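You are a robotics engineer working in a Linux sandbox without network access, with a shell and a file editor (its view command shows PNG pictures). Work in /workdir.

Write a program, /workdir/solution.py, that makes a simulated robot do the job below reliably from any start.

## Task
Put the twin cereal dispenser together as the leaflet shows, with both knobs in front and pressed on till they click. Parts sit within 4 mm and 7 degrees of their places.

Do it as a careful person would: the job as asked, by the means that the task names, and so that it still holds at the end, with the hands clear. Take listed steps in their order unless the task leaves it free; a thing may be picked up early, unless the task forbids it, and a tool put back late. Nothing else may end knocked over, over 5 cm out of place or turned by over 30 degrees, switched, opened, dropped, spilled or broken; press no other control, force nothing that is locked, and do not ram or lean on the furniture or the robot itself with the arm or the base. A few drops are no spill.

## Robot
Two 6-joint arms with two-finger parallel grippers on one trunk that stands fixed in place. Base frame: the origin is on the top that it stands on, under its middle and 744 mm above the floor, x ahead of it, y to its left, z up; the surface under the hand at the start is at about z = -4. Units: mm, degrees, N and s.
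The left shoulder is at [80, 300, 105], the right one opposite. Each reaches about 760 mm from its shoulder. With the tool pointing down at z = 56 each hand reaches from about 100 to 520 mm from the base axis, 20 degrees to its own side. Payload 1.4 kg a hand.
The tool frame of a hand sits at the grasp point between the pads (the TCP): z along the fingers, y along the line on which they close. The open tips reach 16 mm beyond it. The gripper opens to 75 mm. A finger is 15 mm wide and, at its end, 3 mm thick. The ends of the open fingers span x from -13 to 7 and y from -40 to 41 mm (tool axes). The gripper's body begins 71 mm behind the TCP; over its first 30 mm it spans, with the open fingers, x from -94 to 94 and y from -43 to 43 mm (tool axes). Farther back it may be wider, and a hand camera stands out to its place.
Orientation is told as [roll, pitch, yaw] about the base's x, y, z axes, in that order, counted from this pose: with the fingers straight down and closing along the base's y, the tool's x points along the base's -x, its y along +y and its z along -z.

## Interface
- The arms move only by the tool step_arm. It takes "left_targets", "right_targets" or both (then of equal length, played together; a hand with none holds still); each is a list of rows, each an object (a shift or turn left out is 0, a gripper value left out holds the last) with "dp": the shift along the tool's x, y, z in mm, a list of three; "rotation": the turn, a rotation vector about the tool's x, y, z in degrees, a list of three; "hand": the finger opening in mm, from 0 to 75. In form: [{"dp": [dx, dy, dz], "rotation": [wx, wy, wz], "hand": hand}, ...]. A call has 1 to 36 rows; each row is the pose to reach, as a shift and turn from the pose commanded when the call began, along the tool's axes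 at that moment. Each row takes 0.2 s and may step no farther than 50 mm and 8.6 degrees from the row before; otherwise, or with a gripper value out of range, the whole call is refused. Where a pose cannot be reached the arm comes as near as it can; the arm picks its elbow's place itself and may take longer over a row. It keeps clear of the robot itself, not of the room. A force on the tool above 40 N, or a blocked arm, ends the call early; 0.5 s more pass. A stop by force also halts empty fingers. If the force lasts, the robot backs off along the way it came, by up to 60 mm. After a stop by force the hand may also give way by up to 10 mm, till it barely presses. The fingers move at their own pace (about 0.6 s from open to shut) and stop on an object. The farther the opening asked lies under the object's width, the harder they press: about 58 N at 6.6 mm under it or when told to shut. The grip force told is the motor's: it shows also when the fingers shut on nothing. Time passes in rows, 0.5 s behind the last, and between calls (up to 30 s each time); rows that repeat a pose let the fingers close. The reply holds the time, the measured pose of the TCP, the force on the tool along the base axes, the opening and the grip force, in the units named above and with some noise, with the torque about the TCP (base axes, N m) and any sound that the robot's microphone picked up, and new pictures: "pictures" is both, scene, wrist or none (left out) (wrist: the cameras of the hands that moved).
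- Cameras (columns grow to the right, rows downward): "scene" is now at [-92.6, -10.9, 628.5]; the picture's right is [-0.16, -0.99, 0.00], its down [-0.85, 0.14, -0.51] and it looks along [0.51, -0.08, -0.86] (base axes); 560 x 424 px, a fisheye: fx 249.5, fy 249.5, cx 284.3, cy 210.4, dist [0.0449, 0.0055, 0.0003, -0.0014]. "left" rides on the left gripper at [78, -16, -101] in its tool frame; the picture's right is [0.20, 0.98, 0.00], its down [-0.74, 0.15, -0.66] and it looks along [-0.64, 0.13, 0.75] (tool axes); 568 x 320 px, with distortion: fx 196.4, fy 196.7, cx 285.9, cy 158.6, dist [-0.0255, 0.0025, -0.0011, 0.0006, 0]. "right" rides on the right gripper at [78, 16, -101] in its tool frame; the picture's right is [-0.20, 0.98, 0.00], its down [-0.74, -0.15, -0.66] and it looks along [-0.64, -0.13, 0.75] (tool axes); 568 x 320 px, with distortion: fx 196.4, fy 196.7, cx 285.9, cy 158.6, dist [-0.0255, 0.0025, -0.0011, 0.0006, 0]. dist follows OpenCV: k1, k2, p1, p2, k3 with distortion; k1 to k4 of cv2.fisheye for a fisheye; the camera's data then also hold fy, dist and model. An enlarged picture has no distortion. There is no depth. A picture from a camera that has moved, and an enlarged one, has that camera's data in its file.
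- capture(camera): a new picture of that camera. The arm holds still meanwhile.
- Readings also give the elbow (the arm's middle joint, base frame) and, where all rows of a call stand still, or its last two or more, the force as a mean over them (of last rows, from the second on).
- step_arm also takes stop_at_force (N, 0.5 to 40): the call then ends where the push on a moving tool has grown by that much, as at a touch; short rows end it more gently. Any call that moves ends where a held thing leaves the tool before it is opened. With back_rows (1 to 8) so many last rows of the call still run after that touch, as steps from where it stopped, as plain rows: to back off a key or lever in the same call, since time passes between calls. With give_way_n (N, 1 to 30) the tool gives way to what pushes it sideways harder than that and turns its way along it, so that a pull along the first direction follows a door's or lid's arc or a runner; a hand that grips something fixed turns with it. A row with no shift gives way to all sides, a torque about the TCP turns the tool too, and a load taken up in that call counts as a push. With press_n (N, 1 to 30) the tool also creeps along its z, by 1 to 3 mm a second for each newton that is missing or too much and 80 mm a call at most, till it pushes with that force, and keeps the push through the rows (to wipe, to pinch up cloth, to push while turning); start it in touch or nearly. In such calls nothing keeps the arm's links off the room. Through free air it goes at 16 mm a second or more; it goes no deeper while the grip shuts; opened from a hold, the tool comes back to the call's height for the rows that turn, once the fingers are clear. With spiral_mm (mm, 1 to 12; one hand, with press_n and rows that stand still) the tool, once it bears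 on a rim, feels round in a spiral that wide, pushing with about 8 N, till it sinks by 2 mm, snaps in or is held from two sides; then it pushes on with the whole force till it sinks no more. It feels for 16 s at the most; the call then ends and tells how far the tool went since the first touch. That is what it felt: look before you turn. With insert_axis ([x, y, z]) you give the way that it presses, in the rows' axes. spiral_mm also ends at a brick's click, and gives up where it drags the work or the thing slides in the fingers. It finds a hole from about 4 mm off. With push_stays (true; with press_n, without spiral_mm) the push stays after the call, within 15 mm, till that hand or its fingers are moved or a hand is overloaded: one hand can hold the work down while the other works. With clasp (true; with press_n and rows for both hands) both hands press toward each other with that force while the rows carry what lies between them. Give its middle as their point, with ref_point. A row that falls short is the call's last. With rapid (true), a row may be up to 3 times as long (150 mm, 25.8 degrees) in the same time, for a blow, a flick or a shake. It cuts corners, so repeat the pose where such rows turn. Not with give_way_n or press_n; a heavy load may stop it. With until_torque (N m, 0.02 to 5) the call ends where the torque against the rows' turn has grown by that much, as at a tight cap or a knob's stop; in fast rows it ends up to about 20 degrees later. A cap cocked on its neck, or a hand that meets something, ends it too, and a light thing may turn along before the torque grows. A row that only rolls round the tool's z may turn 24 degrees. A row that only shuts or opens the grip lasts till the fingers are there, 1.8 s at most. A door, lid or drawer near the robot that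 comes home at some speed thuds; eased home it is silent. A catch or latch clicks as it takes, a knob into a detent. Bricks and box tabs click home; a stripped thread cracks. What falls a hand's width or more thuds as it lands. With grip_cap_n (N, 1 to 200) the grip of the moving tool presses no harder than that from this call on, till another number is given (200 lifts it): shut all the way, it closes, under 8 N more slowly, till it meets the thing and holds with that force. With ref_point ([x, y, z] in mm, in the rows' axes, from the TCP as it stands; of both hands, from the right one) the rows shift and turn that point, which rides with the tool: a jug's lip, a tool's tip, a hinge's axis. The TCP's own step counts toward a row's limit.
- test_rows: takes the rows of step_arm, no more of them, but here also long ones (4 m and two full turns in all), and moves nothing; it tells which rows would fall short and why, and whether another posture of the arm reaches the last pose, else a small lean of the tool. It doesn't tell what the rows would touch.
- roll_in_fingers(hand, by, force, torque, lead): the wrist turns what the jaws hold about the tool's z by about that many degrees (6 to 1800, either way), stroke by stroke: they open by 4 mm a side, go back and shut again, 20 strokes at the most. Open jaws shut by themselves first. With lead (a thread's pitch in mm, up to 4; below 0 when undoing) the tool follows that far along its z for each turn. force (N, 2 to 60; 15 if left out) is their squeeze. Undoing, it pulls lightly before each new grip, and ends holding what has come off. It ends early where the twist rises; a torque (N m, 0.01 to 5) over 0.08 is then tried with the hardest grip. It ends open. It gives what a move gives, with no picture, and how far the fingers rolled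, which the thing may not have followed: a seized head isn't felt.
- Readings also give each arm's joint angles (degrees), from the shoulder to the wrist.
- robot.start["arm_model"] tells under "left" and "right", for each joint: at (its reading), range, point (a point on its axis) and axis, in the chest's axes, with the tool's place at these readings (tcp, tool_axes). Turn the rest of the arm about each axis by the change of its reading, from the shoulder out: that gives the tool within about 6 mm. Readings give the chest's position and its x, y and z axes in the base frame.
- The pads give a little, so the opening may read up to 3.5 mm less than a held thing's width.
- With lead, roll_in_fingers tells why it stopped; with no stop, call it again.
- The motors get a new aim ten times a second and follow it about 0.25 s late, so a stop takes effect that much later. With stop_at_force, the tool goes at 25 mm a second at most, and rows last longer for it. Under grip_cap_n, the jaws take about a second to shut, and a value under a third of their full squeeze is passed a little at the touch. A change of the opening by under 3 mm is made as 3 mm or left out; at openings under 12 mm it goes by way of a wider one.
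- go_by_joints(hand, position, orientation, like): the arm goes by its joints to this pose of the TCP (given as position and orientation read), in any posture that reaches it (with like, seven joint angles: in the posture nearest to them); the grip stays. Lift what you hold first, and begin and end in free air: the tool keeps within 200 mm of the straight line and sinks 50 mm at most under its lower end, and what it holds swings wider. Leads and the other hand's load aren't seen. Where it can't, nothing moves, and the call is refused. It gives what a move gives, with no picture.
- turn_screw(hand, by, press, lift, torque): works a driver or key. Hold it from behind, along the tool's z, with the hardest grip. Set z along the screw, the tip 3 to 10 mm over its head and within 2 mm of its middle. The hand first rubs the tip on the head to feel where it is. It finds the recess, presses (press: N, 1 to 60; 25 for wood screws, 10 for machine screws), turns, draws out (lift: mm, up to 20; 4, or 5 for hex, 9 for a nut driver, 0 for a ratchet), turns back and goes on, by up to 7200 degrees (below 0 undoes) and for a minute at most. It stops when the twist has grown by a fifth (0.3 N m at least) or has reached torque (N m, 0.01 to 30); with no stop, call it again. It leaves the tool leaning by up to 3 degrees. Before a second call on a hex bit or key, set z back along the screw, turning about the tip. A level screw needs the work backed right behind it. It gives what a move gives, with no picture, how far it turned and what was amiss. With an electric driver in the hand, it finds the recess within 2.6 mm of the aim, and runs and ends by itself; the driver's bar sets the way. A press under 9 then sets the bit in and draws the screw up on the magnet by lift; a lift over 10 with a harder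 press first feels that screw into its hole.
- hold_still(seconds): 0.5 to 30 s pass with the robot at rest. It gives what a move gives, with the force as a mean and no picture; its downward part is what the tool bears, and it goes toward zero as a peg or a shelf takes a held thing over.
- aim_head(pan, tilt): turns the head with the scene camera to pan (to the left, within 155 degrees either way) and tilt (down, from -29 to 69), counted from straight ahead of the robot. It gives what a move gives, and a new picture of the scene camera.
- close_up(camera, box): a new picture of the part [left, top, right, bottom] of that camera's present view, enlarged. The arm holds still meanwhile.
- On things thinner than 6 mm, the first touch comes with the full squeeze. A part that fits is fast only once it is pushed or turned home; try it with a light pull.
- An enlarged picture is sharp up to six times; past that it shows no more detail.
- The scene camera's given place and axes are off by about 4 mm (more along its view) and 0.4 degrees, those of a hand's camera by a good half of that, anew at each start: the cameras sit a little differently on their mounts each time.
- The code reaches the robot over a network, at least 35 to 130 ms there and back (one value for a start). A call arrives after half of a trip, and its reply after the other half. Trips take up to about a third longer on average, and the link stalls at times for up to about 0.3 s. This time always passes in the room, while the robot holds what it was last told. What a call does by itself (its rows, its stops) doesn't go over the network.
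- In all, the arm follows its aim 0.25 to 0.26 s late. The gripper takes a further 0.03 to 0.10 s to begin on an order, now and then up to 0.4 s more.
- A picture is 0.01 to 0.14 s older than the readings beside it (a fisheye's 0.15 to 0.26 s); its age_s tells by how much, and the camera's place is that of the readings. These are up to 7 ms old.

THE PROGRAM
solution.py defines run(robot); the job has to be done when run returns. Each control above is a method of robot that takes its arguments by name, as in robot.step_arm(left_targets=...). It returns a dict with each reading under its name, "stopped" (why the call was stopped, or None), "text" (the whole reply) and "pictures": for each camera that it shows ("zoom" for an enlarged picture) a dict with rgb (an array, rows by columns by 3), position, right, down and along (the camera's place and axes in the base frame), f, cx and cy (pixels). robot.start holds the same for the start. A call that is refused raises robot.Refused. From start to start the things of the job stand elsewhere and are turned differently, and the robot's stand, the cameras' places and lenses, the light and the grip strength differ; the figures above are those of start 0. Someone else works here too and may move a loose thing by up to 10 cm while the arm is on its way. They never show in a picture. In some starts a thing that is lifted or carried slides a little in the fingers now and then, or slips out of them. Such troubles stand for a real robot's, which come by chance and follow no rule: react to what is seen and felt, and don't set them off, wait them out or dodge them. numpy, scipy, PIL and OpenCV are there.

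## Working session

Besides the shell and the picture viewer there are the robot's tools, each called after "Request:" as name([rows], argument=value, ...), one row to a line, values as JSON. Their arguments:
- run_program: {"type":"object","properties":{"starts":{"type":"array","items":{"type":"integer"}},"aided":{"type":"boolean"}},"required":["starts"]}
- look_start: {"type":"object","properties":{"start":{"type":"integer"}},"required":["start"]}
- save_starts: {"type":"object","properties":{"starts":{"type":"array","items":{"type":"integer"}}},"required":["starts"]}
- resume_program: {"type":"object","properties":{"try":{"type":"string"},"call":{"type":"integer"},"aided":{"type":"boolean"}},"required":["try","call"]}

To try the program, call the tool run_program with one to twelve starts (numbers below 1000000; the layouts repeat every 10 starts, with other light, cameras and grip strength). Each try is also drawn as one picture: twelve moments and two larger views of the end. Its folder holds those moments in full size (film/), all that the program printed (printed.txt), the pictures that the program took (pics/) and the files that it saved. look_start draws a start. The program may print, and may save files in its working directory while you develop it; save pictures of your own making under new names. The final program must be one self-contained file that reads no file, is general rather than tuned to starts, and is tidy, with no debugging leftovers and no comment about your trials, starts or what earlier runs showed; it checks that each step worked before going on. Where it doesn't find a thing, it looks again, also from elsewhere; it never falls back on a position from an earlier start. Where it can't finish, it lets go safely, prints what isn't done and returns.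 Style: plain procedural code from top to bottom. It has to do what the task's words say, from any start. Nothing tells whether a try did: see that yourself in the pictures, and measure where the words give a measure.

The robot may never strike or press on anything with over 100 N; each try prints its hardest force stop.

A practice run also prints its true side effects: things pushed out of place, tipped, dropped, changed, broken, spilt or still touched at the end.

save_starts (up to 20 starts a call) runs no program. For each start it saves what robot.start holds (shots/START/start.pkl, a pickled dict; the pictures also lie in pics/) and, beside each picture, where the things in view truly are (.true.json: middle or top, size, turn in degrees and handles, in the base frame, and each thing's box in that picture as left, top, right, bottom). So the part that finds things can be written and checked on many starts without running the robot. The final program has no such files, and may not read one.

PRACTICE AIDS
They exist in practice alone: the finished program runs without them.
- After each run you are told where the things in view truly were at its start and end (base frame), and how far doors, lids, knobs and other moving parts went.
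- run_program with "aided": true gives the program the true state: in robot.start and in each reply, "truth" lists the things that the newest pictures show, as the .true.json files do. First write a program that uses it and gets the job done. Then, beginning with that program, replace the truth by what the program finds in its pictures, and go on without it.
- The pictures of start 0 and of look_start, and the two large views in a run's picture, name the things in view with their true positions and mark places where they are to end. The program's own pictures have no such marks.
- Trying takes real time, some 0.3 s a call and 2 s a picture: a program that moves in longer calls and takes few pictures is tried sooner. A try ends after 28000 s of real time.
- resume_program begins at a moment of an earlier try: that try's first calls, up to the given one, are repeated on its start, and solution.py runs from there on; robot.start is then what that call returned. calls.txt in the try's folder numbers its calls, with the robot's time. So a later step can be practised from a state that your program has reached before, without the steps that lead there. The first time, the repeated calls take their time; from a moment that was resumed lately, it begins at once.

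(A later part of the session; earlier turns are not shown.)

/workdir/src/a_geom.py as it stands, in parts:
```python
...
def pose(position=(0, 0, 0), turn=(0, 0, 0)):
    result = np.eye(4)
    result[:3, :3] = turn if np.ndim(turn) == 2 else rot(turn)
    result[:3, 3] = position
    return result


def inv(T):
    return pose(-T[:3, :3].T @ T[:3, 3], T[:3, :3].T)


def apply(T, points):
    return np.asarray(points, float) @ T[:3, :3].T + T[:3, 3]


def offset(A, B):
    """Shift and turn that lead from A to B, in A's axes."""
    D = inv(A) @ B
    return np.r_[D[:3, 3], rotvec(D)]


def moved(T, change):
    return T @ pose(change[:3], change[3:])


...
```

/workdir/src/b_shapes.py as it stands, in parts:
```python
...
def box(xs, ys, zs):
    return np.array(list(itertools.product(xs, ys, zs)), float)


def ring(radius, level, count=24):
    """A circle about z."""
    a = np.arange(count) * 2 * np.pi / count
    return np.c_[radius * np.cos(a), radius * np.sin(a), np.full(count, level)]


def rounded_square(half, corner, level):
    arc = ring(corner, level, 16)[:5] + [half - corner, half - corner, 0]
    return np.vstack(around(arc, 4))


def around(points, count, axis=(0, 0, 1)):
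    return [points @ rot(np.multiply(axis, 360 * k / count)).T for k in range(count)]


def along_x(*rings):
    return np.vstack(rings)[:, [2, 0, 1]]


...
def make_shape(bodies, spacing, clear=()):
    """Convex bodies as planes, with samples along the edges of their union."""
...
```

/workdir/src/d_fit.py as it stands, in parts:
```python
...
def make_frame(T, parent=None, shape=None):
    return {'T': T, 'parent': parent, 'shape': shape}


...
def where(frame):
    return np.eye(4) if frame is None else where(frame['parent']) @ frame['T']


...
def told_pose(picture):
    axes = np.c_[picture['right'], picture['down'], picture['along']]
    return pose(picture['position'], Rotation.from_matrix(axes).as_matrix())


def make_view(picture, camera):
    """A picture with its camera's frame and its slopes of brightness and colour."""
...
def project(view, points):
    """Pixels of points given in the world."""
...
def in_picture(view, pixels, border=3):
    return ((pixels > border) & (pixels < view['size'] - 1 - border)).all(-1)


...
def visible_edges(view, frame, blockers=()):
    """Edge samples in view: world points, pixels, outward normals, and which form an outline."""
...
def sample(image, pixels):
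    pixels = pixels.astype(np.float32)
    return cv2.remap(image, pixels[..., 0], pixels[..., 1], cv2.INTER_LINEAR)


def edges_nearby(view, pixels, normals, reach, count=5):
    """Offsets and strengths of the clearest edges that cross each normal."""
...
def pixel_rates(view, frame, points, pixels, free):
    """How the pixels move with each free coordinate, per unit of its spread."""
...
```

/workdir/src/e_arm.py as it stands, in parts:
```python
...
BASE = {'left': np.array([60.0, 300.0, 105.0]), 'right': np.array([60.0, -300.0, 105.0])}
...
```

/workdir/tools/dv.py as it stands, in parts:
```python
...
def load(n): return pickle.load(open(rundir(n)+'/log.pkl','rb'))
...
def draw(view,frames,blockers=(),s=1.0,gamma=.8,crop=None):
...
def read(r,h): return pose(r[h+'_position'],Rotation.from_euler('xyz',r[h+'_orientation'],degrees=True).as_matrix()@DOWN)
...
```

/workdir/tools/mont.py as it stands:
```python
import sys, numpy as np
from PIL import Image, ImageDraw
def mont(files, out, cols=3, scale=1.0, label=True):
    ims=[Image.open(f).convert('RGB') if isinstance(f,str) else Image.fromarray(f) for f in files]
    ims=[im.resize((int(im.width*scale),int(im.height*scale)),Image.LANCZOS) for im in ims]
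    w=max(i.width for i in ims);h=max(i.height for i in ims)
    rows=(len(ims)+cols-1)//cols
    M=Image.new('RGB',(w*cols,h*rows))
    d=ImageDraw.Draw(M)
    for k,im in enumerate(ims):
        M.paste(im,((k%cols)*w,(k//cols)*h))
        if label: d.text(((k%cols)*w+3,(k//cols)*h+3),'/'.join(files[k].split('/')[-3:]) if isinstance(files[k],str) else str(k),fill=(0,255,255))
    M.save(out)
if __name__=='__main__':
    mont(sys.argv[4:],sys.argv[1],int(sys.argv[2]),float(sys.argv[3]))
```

View /workdir/v/a.png

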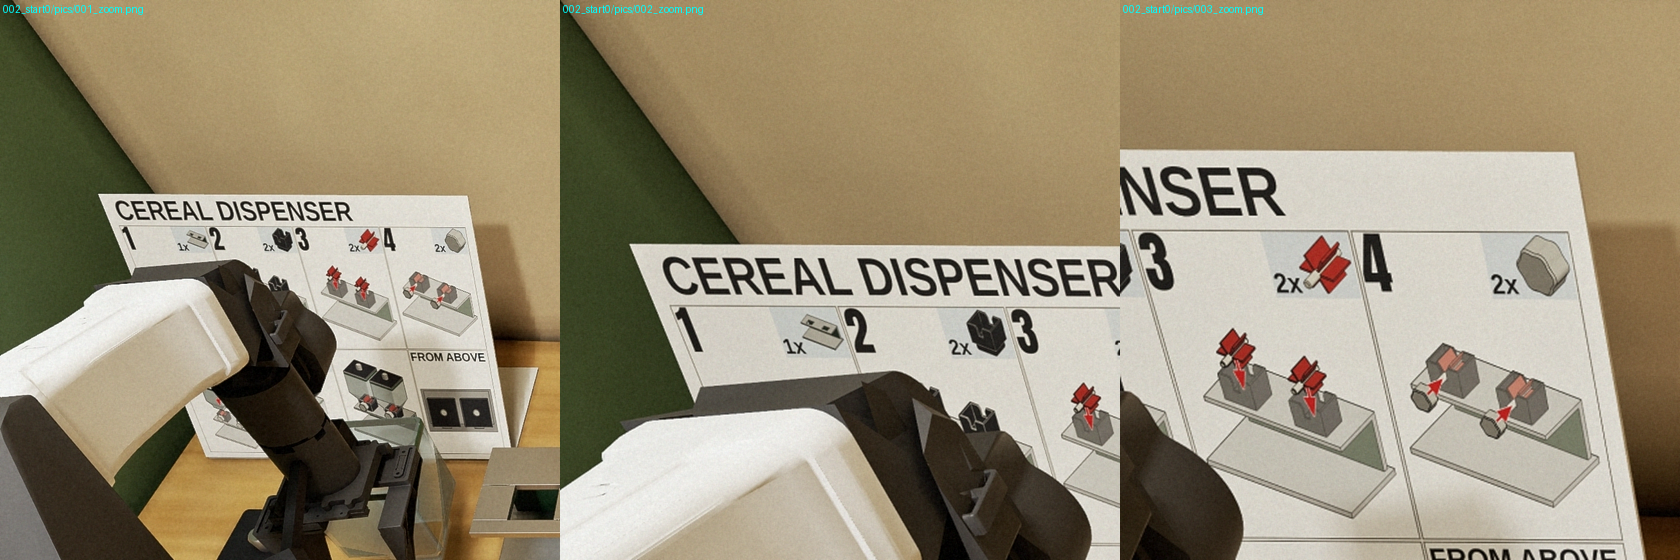

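View /workdir/v/b.png

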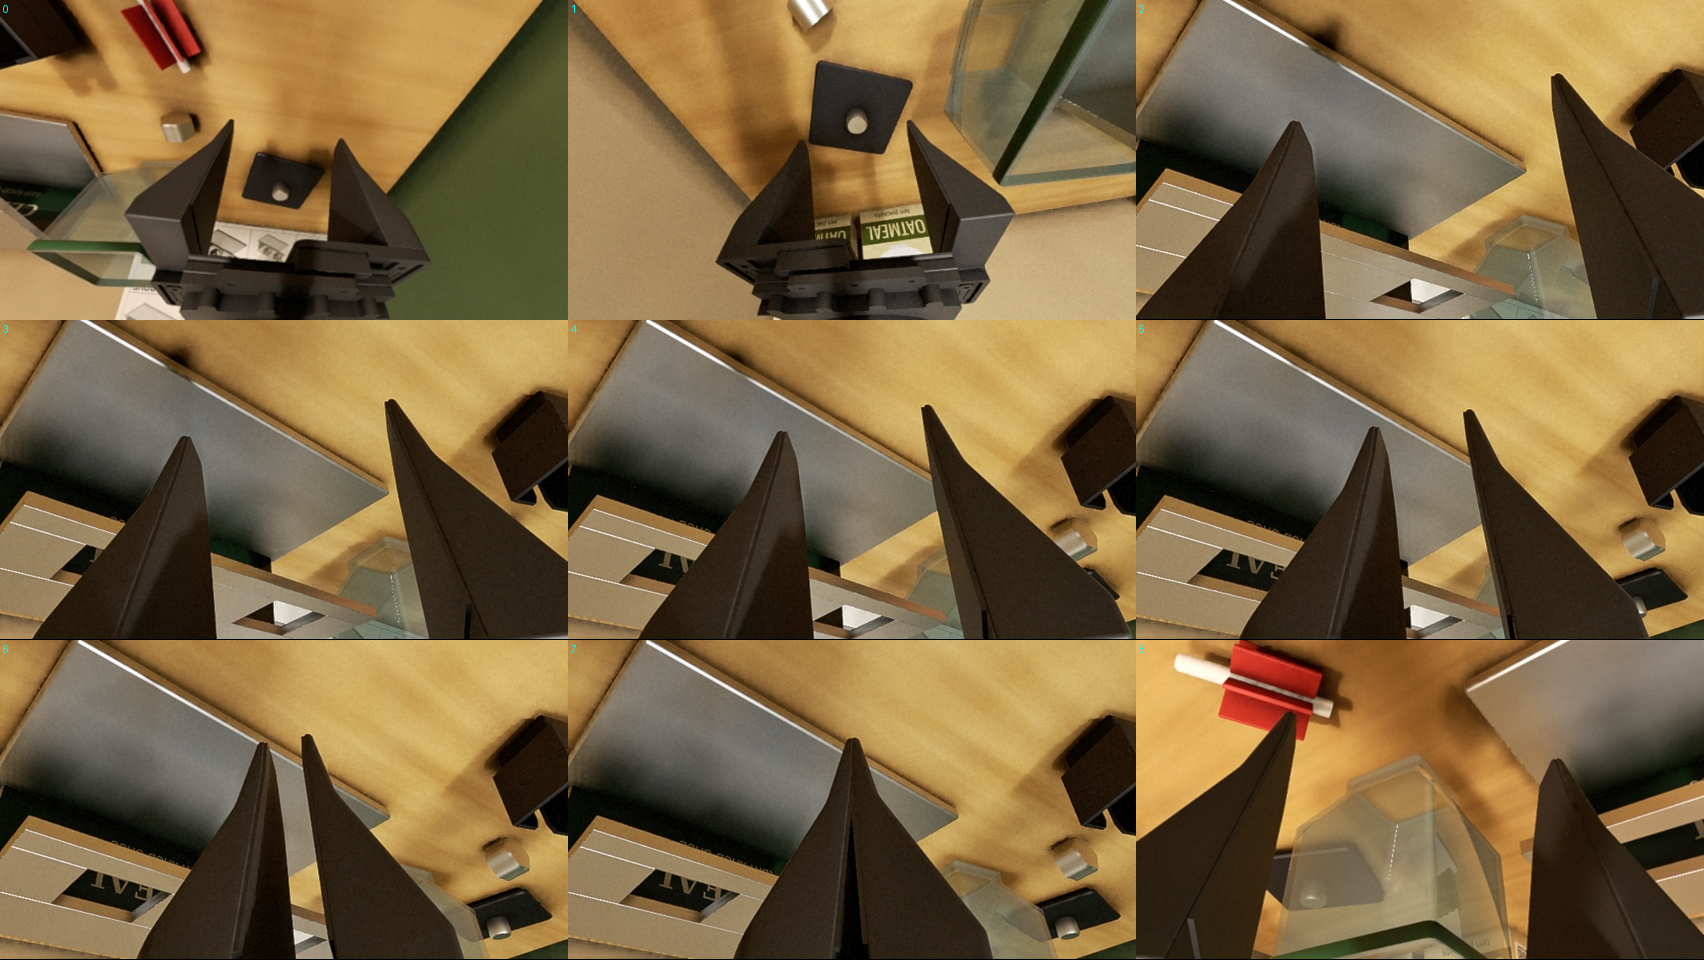

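```bash
cd /workdir && cat > src/c_parts.py <<'EOF'

# ---------------------------------------------------------------- the parts

HOLES = ((-8.0, 64.5), (-8.0, -64.5))


def stand_bodies():
    (x, y), half, plate = HOLES[0], 24.4, (106, 113)
    bars = [box((x - half, x + half), ys, plate) for ys in ((-126, -y - half), (half - y, y - half), (y + half, 126))]
    return bars + [box((-50.6, x - half), (-126, 126), plate), box((x + half, 75), (-126, 126), plate),
                   box((63, 75), (-124.3, 124.3), (12, 106)), box((-80, 80), (-135, 135), (0, 12))]


def chute_bodies():
    outline = ((5.7, 18.5), (25.9, 18.5), (25.9, 62), (9, 62), (5.7, 55))
    cheek = np.array([[x, y, z] for x in (25.6, 29) for y, z in outline])
    half = [box((-29, 29), (25.9, 29), (18.5, 62)), box((25.6, 29), (-5.7, 5.7), (18.5, 40.2)), cheek, cheek * [1, -1, 1]]
    return [body for one in half for body in around(one, 2)] + around(box((-22.9, 20), (20, 22.9), (0, 18.5)), 4)


def wheel_bodies():
    shaft = along_x(ring(3.1, -51.35), ring(5.05, -49.35), ring(5.05, 32.65))
    return around(box((-23.3, 23.3), (3, 22.8), (-1.4, 1.4)), 6, (1, 0, 0)) + [shaft]


def knob_bodies():
    def lobed(radius, level):
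        points = ring(1, level, 36)
        points[:, :2] *= radius - 1.83 * (1 - np.cos(np.arange(36)[:, None] * np.pi / 3))
        return points
    return [along_x(lobed(17.2, -12), lobed(19.2, -10), lobed(19.2, 12))]


def hopper_bodies():
    funnel = np.vstack([rounded_square(54, 5, 141), rounded_square(54, 5, 50), rounded_square(31, 4, 11.7)])
    collar = np.vstack([rounded_square(32.5, 3, 0), rounded_square(32.5, 3, 11.7)])
    return around(box((51.5, 55), (-48, 48), (141, 150)), 4) + [funnel, collar]


def lid_bodies():
    return [np.vstack([rounded_square(56, 6.8, 7), rounded_square(56, 6.8, 10), rounded_square(54, 4.8, 12)]),
            np.vstack([rounded_square(50, 4, 0), rounded_square(50, 4, 7)]),
            np.vstack([ring(12.8, 12), ring(12.8, 31), ring(10.8, 33)])]


SHAPES = {'stand': make_shape(stand_bodies(), 6), 'chute': make_shape(chute_bodies(), 3),
          'wheel': make_shape(wheel_bodies(), 3), 'knob': make_shape(knob_bodies(), 2),
          'hopper': make_shape(hopper_bodies(), 4, clear=(4, 5)), 'lid': make_shape(lid_bodies(), 4)}
EOF
cat > dev/shapefit.py <<'EOF'
from scipy.spatial import cKDTree
def bundle(P,build,groups,fixed=(),iters=7,sig0=3,prior=.5):
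    """groups: list of (views, frames, free, blockers); frames' shapes replaced by build(P)[frame['key']]"""
    keys=[k for k in P if k not in fixed]
    for it,sig in enumerate(np.geomspace(sig0,.9,iters)):
        SH=build(P);D={n:[] for n in SH}
        for k in keys:
            S2=build(dict(P,**{k:P[k]+.003}))
            for n,sh in SH.items():
                s2=S2[n];d,i=cKDTree(np.c_[s2['point'],s2['n1']+s2['n2']]).query(np.c_[sh['point'],sh['n1']+sh['n2']])
                D[n].append((s2['point'][i]-sh['point'])/.003*(d<.02)[:,None])
        tree={n:cKDTree(SH[n]['point']) for n in SH};Hs=np.eye(len(keys))*prior;g=np.zeros(len(keys));FS=[]
        for pairs,free in groups:
            m6=6*len(free);H=np.zeros((m6+len(keys),)*2);b=np.zeros(len(H));fr2=[(f,np.diag(s)) for f,s in free]
            for v,frames,bl in pairs:
              for fr in frames: fr['shape']=SH[fr['key']]
              for fr in frames:
                pts,px,nr,o=visible_edges(v,fr,bl);T=where(fr)
                if len(pts)<10: continue
                idx=tree[fr['key']].query(apply(inv(T),pts))[1]
                unit=np.hypot(.5,.3*v['f']/apply(inv(where(v['camera'])),pts)[:,2:])
                A=np.einsum('na,nak->nk',nr,pixel_rates(v,fr,pts,px,fr2))/unit
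                B=np.array([((project(v,pts+.01*d[idx]@T[:3,:3].T)-px)*nr).sum(1)*100 for d in D[fr['key']]]).T/unit
                pl,stg=edges_nearby(v,px,nr,int(8+3*sig));pl=pl/unit
                m=(stg*np.exp(-.5*(pl/sig)**2))**2;share=m/(.03+m.sum(1,keepdims=True))*.3*np.where(o,1,.5)[:,None];FS.append(np.sqrt(m.max(1)).mean())
                Jm=np.c_[A,B];H+=(Jm.T*share.sum(1))@Jm;b+=(share*pl).sum(1)@Jm
            H[:m6,:m6]+=np.eye(m6)
            b[:m6]-=np.concatenate([offset(f.setdefault('T0',f['T']),f['T'])/np.maximum(s,1e-3)*(np.array(s)>0) for f,s in free])
            Hi=np.linalg.inv(H[:m6,:m6]);K=H[m6:,:m6]@Hi;Hs+=H[m6:,m6:]-K@H[:m6,m6:];g+=b[m6:]-K@b[:m6]
            free[0][0]['upd']=(Hi@b[:m6],K.T)
        dp=np.clip(np.linalg.solve(Hs,g),-1,1)
        for k,d in zip(keys,dp): P[k]+=d
        for pairs,free in groups:
            a,Kt=free[0][0]['upd']
            for (f,s),c in zip(free,(a-Kt@dp).reshape(-1,6)): f['T']=moved(f['T'],c*s)
    sd=np.sqrt(np.diag(np.linalg.inv(Hs)))
    print(len(groups),round(np.mean(FS),3),' '.join(f'{k}={P[k]:.2f}'+('?' if s>.3 else '') for k,s in zip(keys,sd)))
EOF
cat > dev/finger.py <<'EOF'
exec(open('/workdir/tools/dv.py').read());exec(open('/workdir/dev/shapefit.py').read())
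def lev(p,k,z): return np.array([[p['f'+k],p['i'+k],z],[p['f'+k],p['t'+k],z],[p['b'+k],p['i'+k],z],[p['b'+k],p['t'+k],z]])
def build(p):
    B=[np.vstack([lev(p,'0',p['z0']),lev(p,'1',p['z1'])]),np.vstack([lev(p,'1',p['z1']),lev(p,'2',-45)])]
    return {s:make_shape([b*[1,s,1] for b in B],2) for s in (1,-1)}
P=dict(z0=16,f0=4,b0=-4,t0=2,i0=0,z1=-8,f1=7,b1=-22,t1=6,i1=0,f2=10,b2=-58,t2=19,i2=0)
SH=build(P)
def group(items,h):
    cam=None;pairs=[]
    for pic,r in items:
        cam=cam or make_frame(inv(read(r,h))@told_pose(pic))
        F=[dict(make_frame(pose([0,s*r[h+'_finger_gap']/2,0]),None,SH[s]),key=s) for s in (1,-1)]
        pairs.append((make_view(pic,cam),F,F))
    return pairs,[(cam,np.array([2,2,2.5,.25,.25,.25]))]
G=[];L=load(5)
for h in BASE:
    it=[]
    for n,k,r,*c in L:
        if 'left_position' in r: last=r
        if n=='close_up' and k['camera']==h: it.append((r['pictures']['zoom'],last))
    G.append(group(it,h))
for f in sorted(glob.glob('shots/*/start.pkl')):
    st=pickle.load(open(f,'rb'))
    for h in BASE: G.append(group([(st['pictures'][h],st)],h))
bundle(P,build,G,iters=14,sig0=8,fixed=('i0','i1'))
bundle(P,build,G,iters=10,sig0=3,fixed=('i0','i1'))
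E=np.array([offset(g[1][0][0]['T0'],g[1][0][0]['T']) for g in G]);print(E[:2],E[2::2].mean(0),E[3::2].mean(0),E.std(0))
mont([draw(*G[a][0][b],gamma=.55) for a,b in ((0,0),(0,2),(0,5),(1,0),(1,2),(1,4),(2,0),(3,0),(5,0))],'v/a.png',3)
EOF
time python3 dev/finger.py
```

```text
38 0.455 z0=11.86 f0=6.39? b0=-5.19? t0=2.78 z1=-14.73? f1=7.66? b1=-25.32? t1=6.42 f2=7.80? b2=-53.25? t2=18.60 i2=2.23
38 0.463 z0=11.51 f0=6.39? b0=-5.10? t0=2.79 z1=-15.61? f1=7.83? b1=-25.76? t1=6.45 f2=7.74? b2=-51.98? t2=18.68 i2=2.11
[[ 0.47  1.49 -3.98 -0.11 -0.03 -0.08]
 [ 0.65  3.26 -6.76 -0.05  0.02  0.17]] [ 1.09  0.66 -3.24 -0.06  0.09 -0.06] [ 1.64  2.42 -2.41 -0.14 -0.04  0.10] [ 1.14  1.63  3.22  0.14  0.13  0.12]
real	0m11.764s
user	0m11.499s
sys	0m0.404s
```

View /workdir/v/a.png

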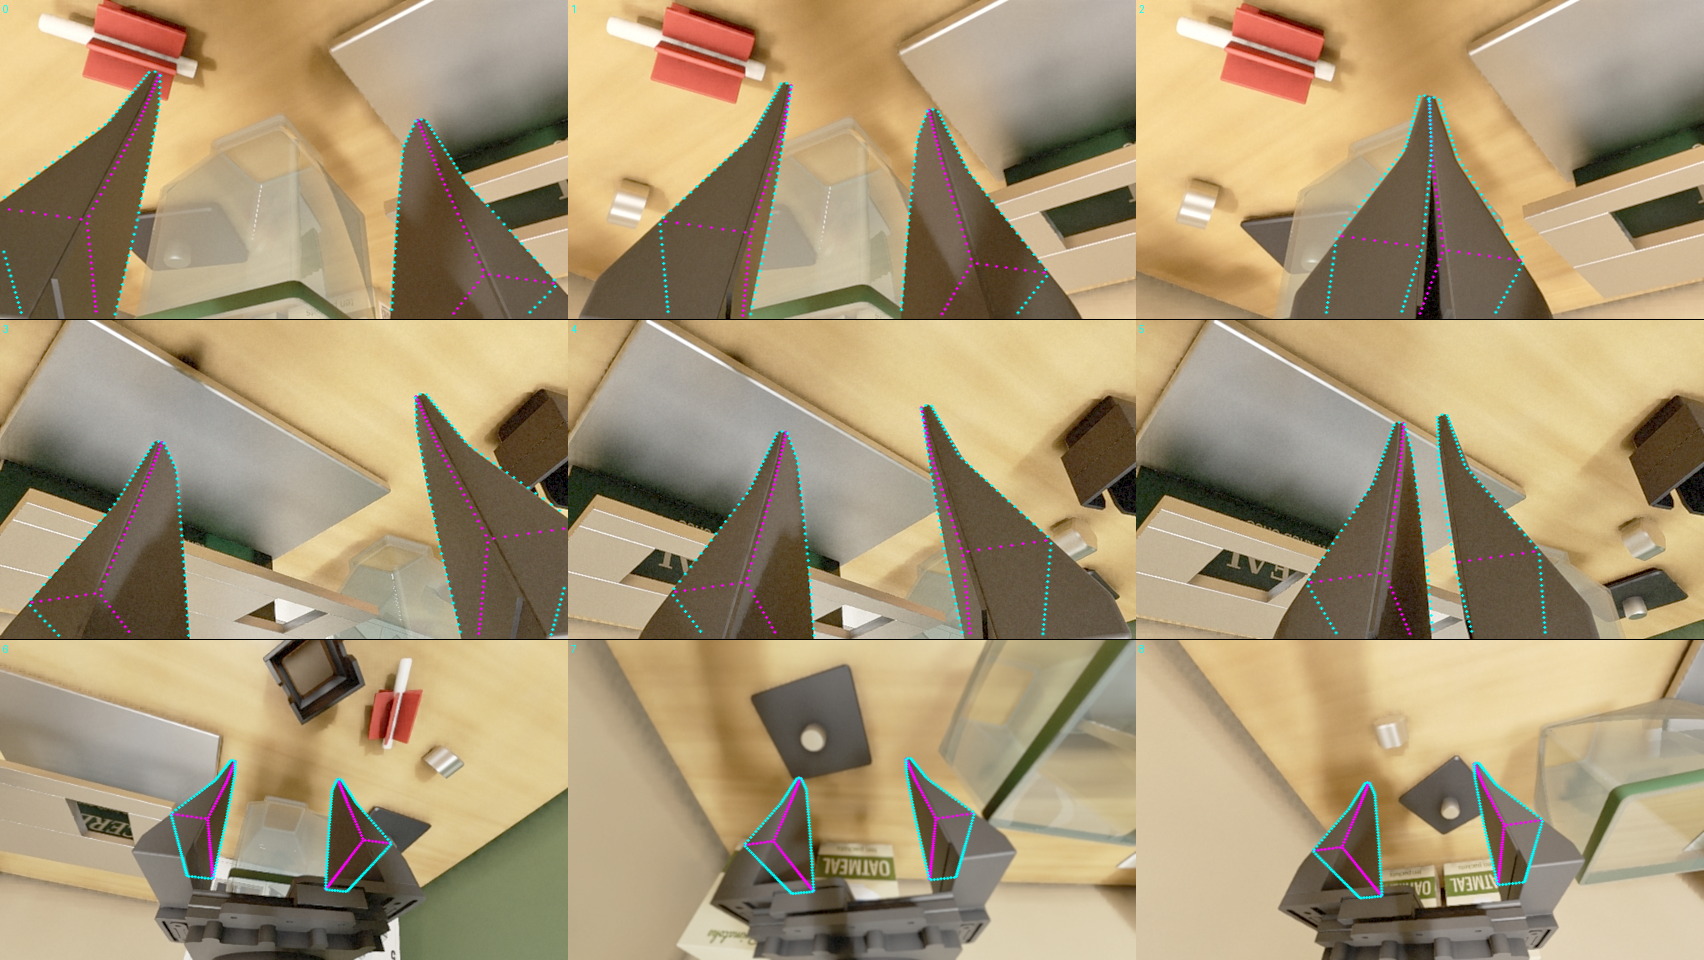

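```bash
cd /workdir && cat > dev/cue.py <<'EOF'
exec(open('/workdir/tools/dv.py').read())
def ramp(v,a,b): return np.clip((v-a)/(b-a),0,1)
ims=[]
for s in (0,26,7):
    L=load((6,s))
    for n,k,r,c in L:
        if n=='close_up' and c['tag']=='survey':
            p=r['pictures']['zoom'];v=make_view(p,make_frame(told_pose(p)))
            px=project(v,box(range(150,500,10),range(-350,600,10),(0,)));px=px[in_picture(v,px)]
            tab=np.median(sample(v['smooth'],px[None])[0],0);print(tab)
            r,g,b=((v['smooth']+4)/(tab+4)).transpose(2,0,1)
            red=ramp(g/r,.65,.45)*ramp(r,.2,.3);dark=ramp(np.maximum(r,g),.45,.28);green=ramp(g/r,1.3,1.55)*ramp(b/g,1.6,1.35)*ramp(g,.9,.7);grey=ramp(b/r,1.2,1.5)*ramp(r,.25,.4)
            ims.append((255*np.clip(np.dstack([red+dark*.4,green+dark*.4,grey+dark*.4]),0,1)).astype(np.uint8))
mont(ims,'v/a.png',3)
EOF
python3 dev/cue.py
```

```text
[ 179.40  142.34   84.98]
[ 168.71  137.78   90.28]
[ 157.04  121.69   65.76]
[ 136.05  104.49   66.23]
[ 186.04  145.83   83.48]
[ 174.02  140.85   90.25]
```

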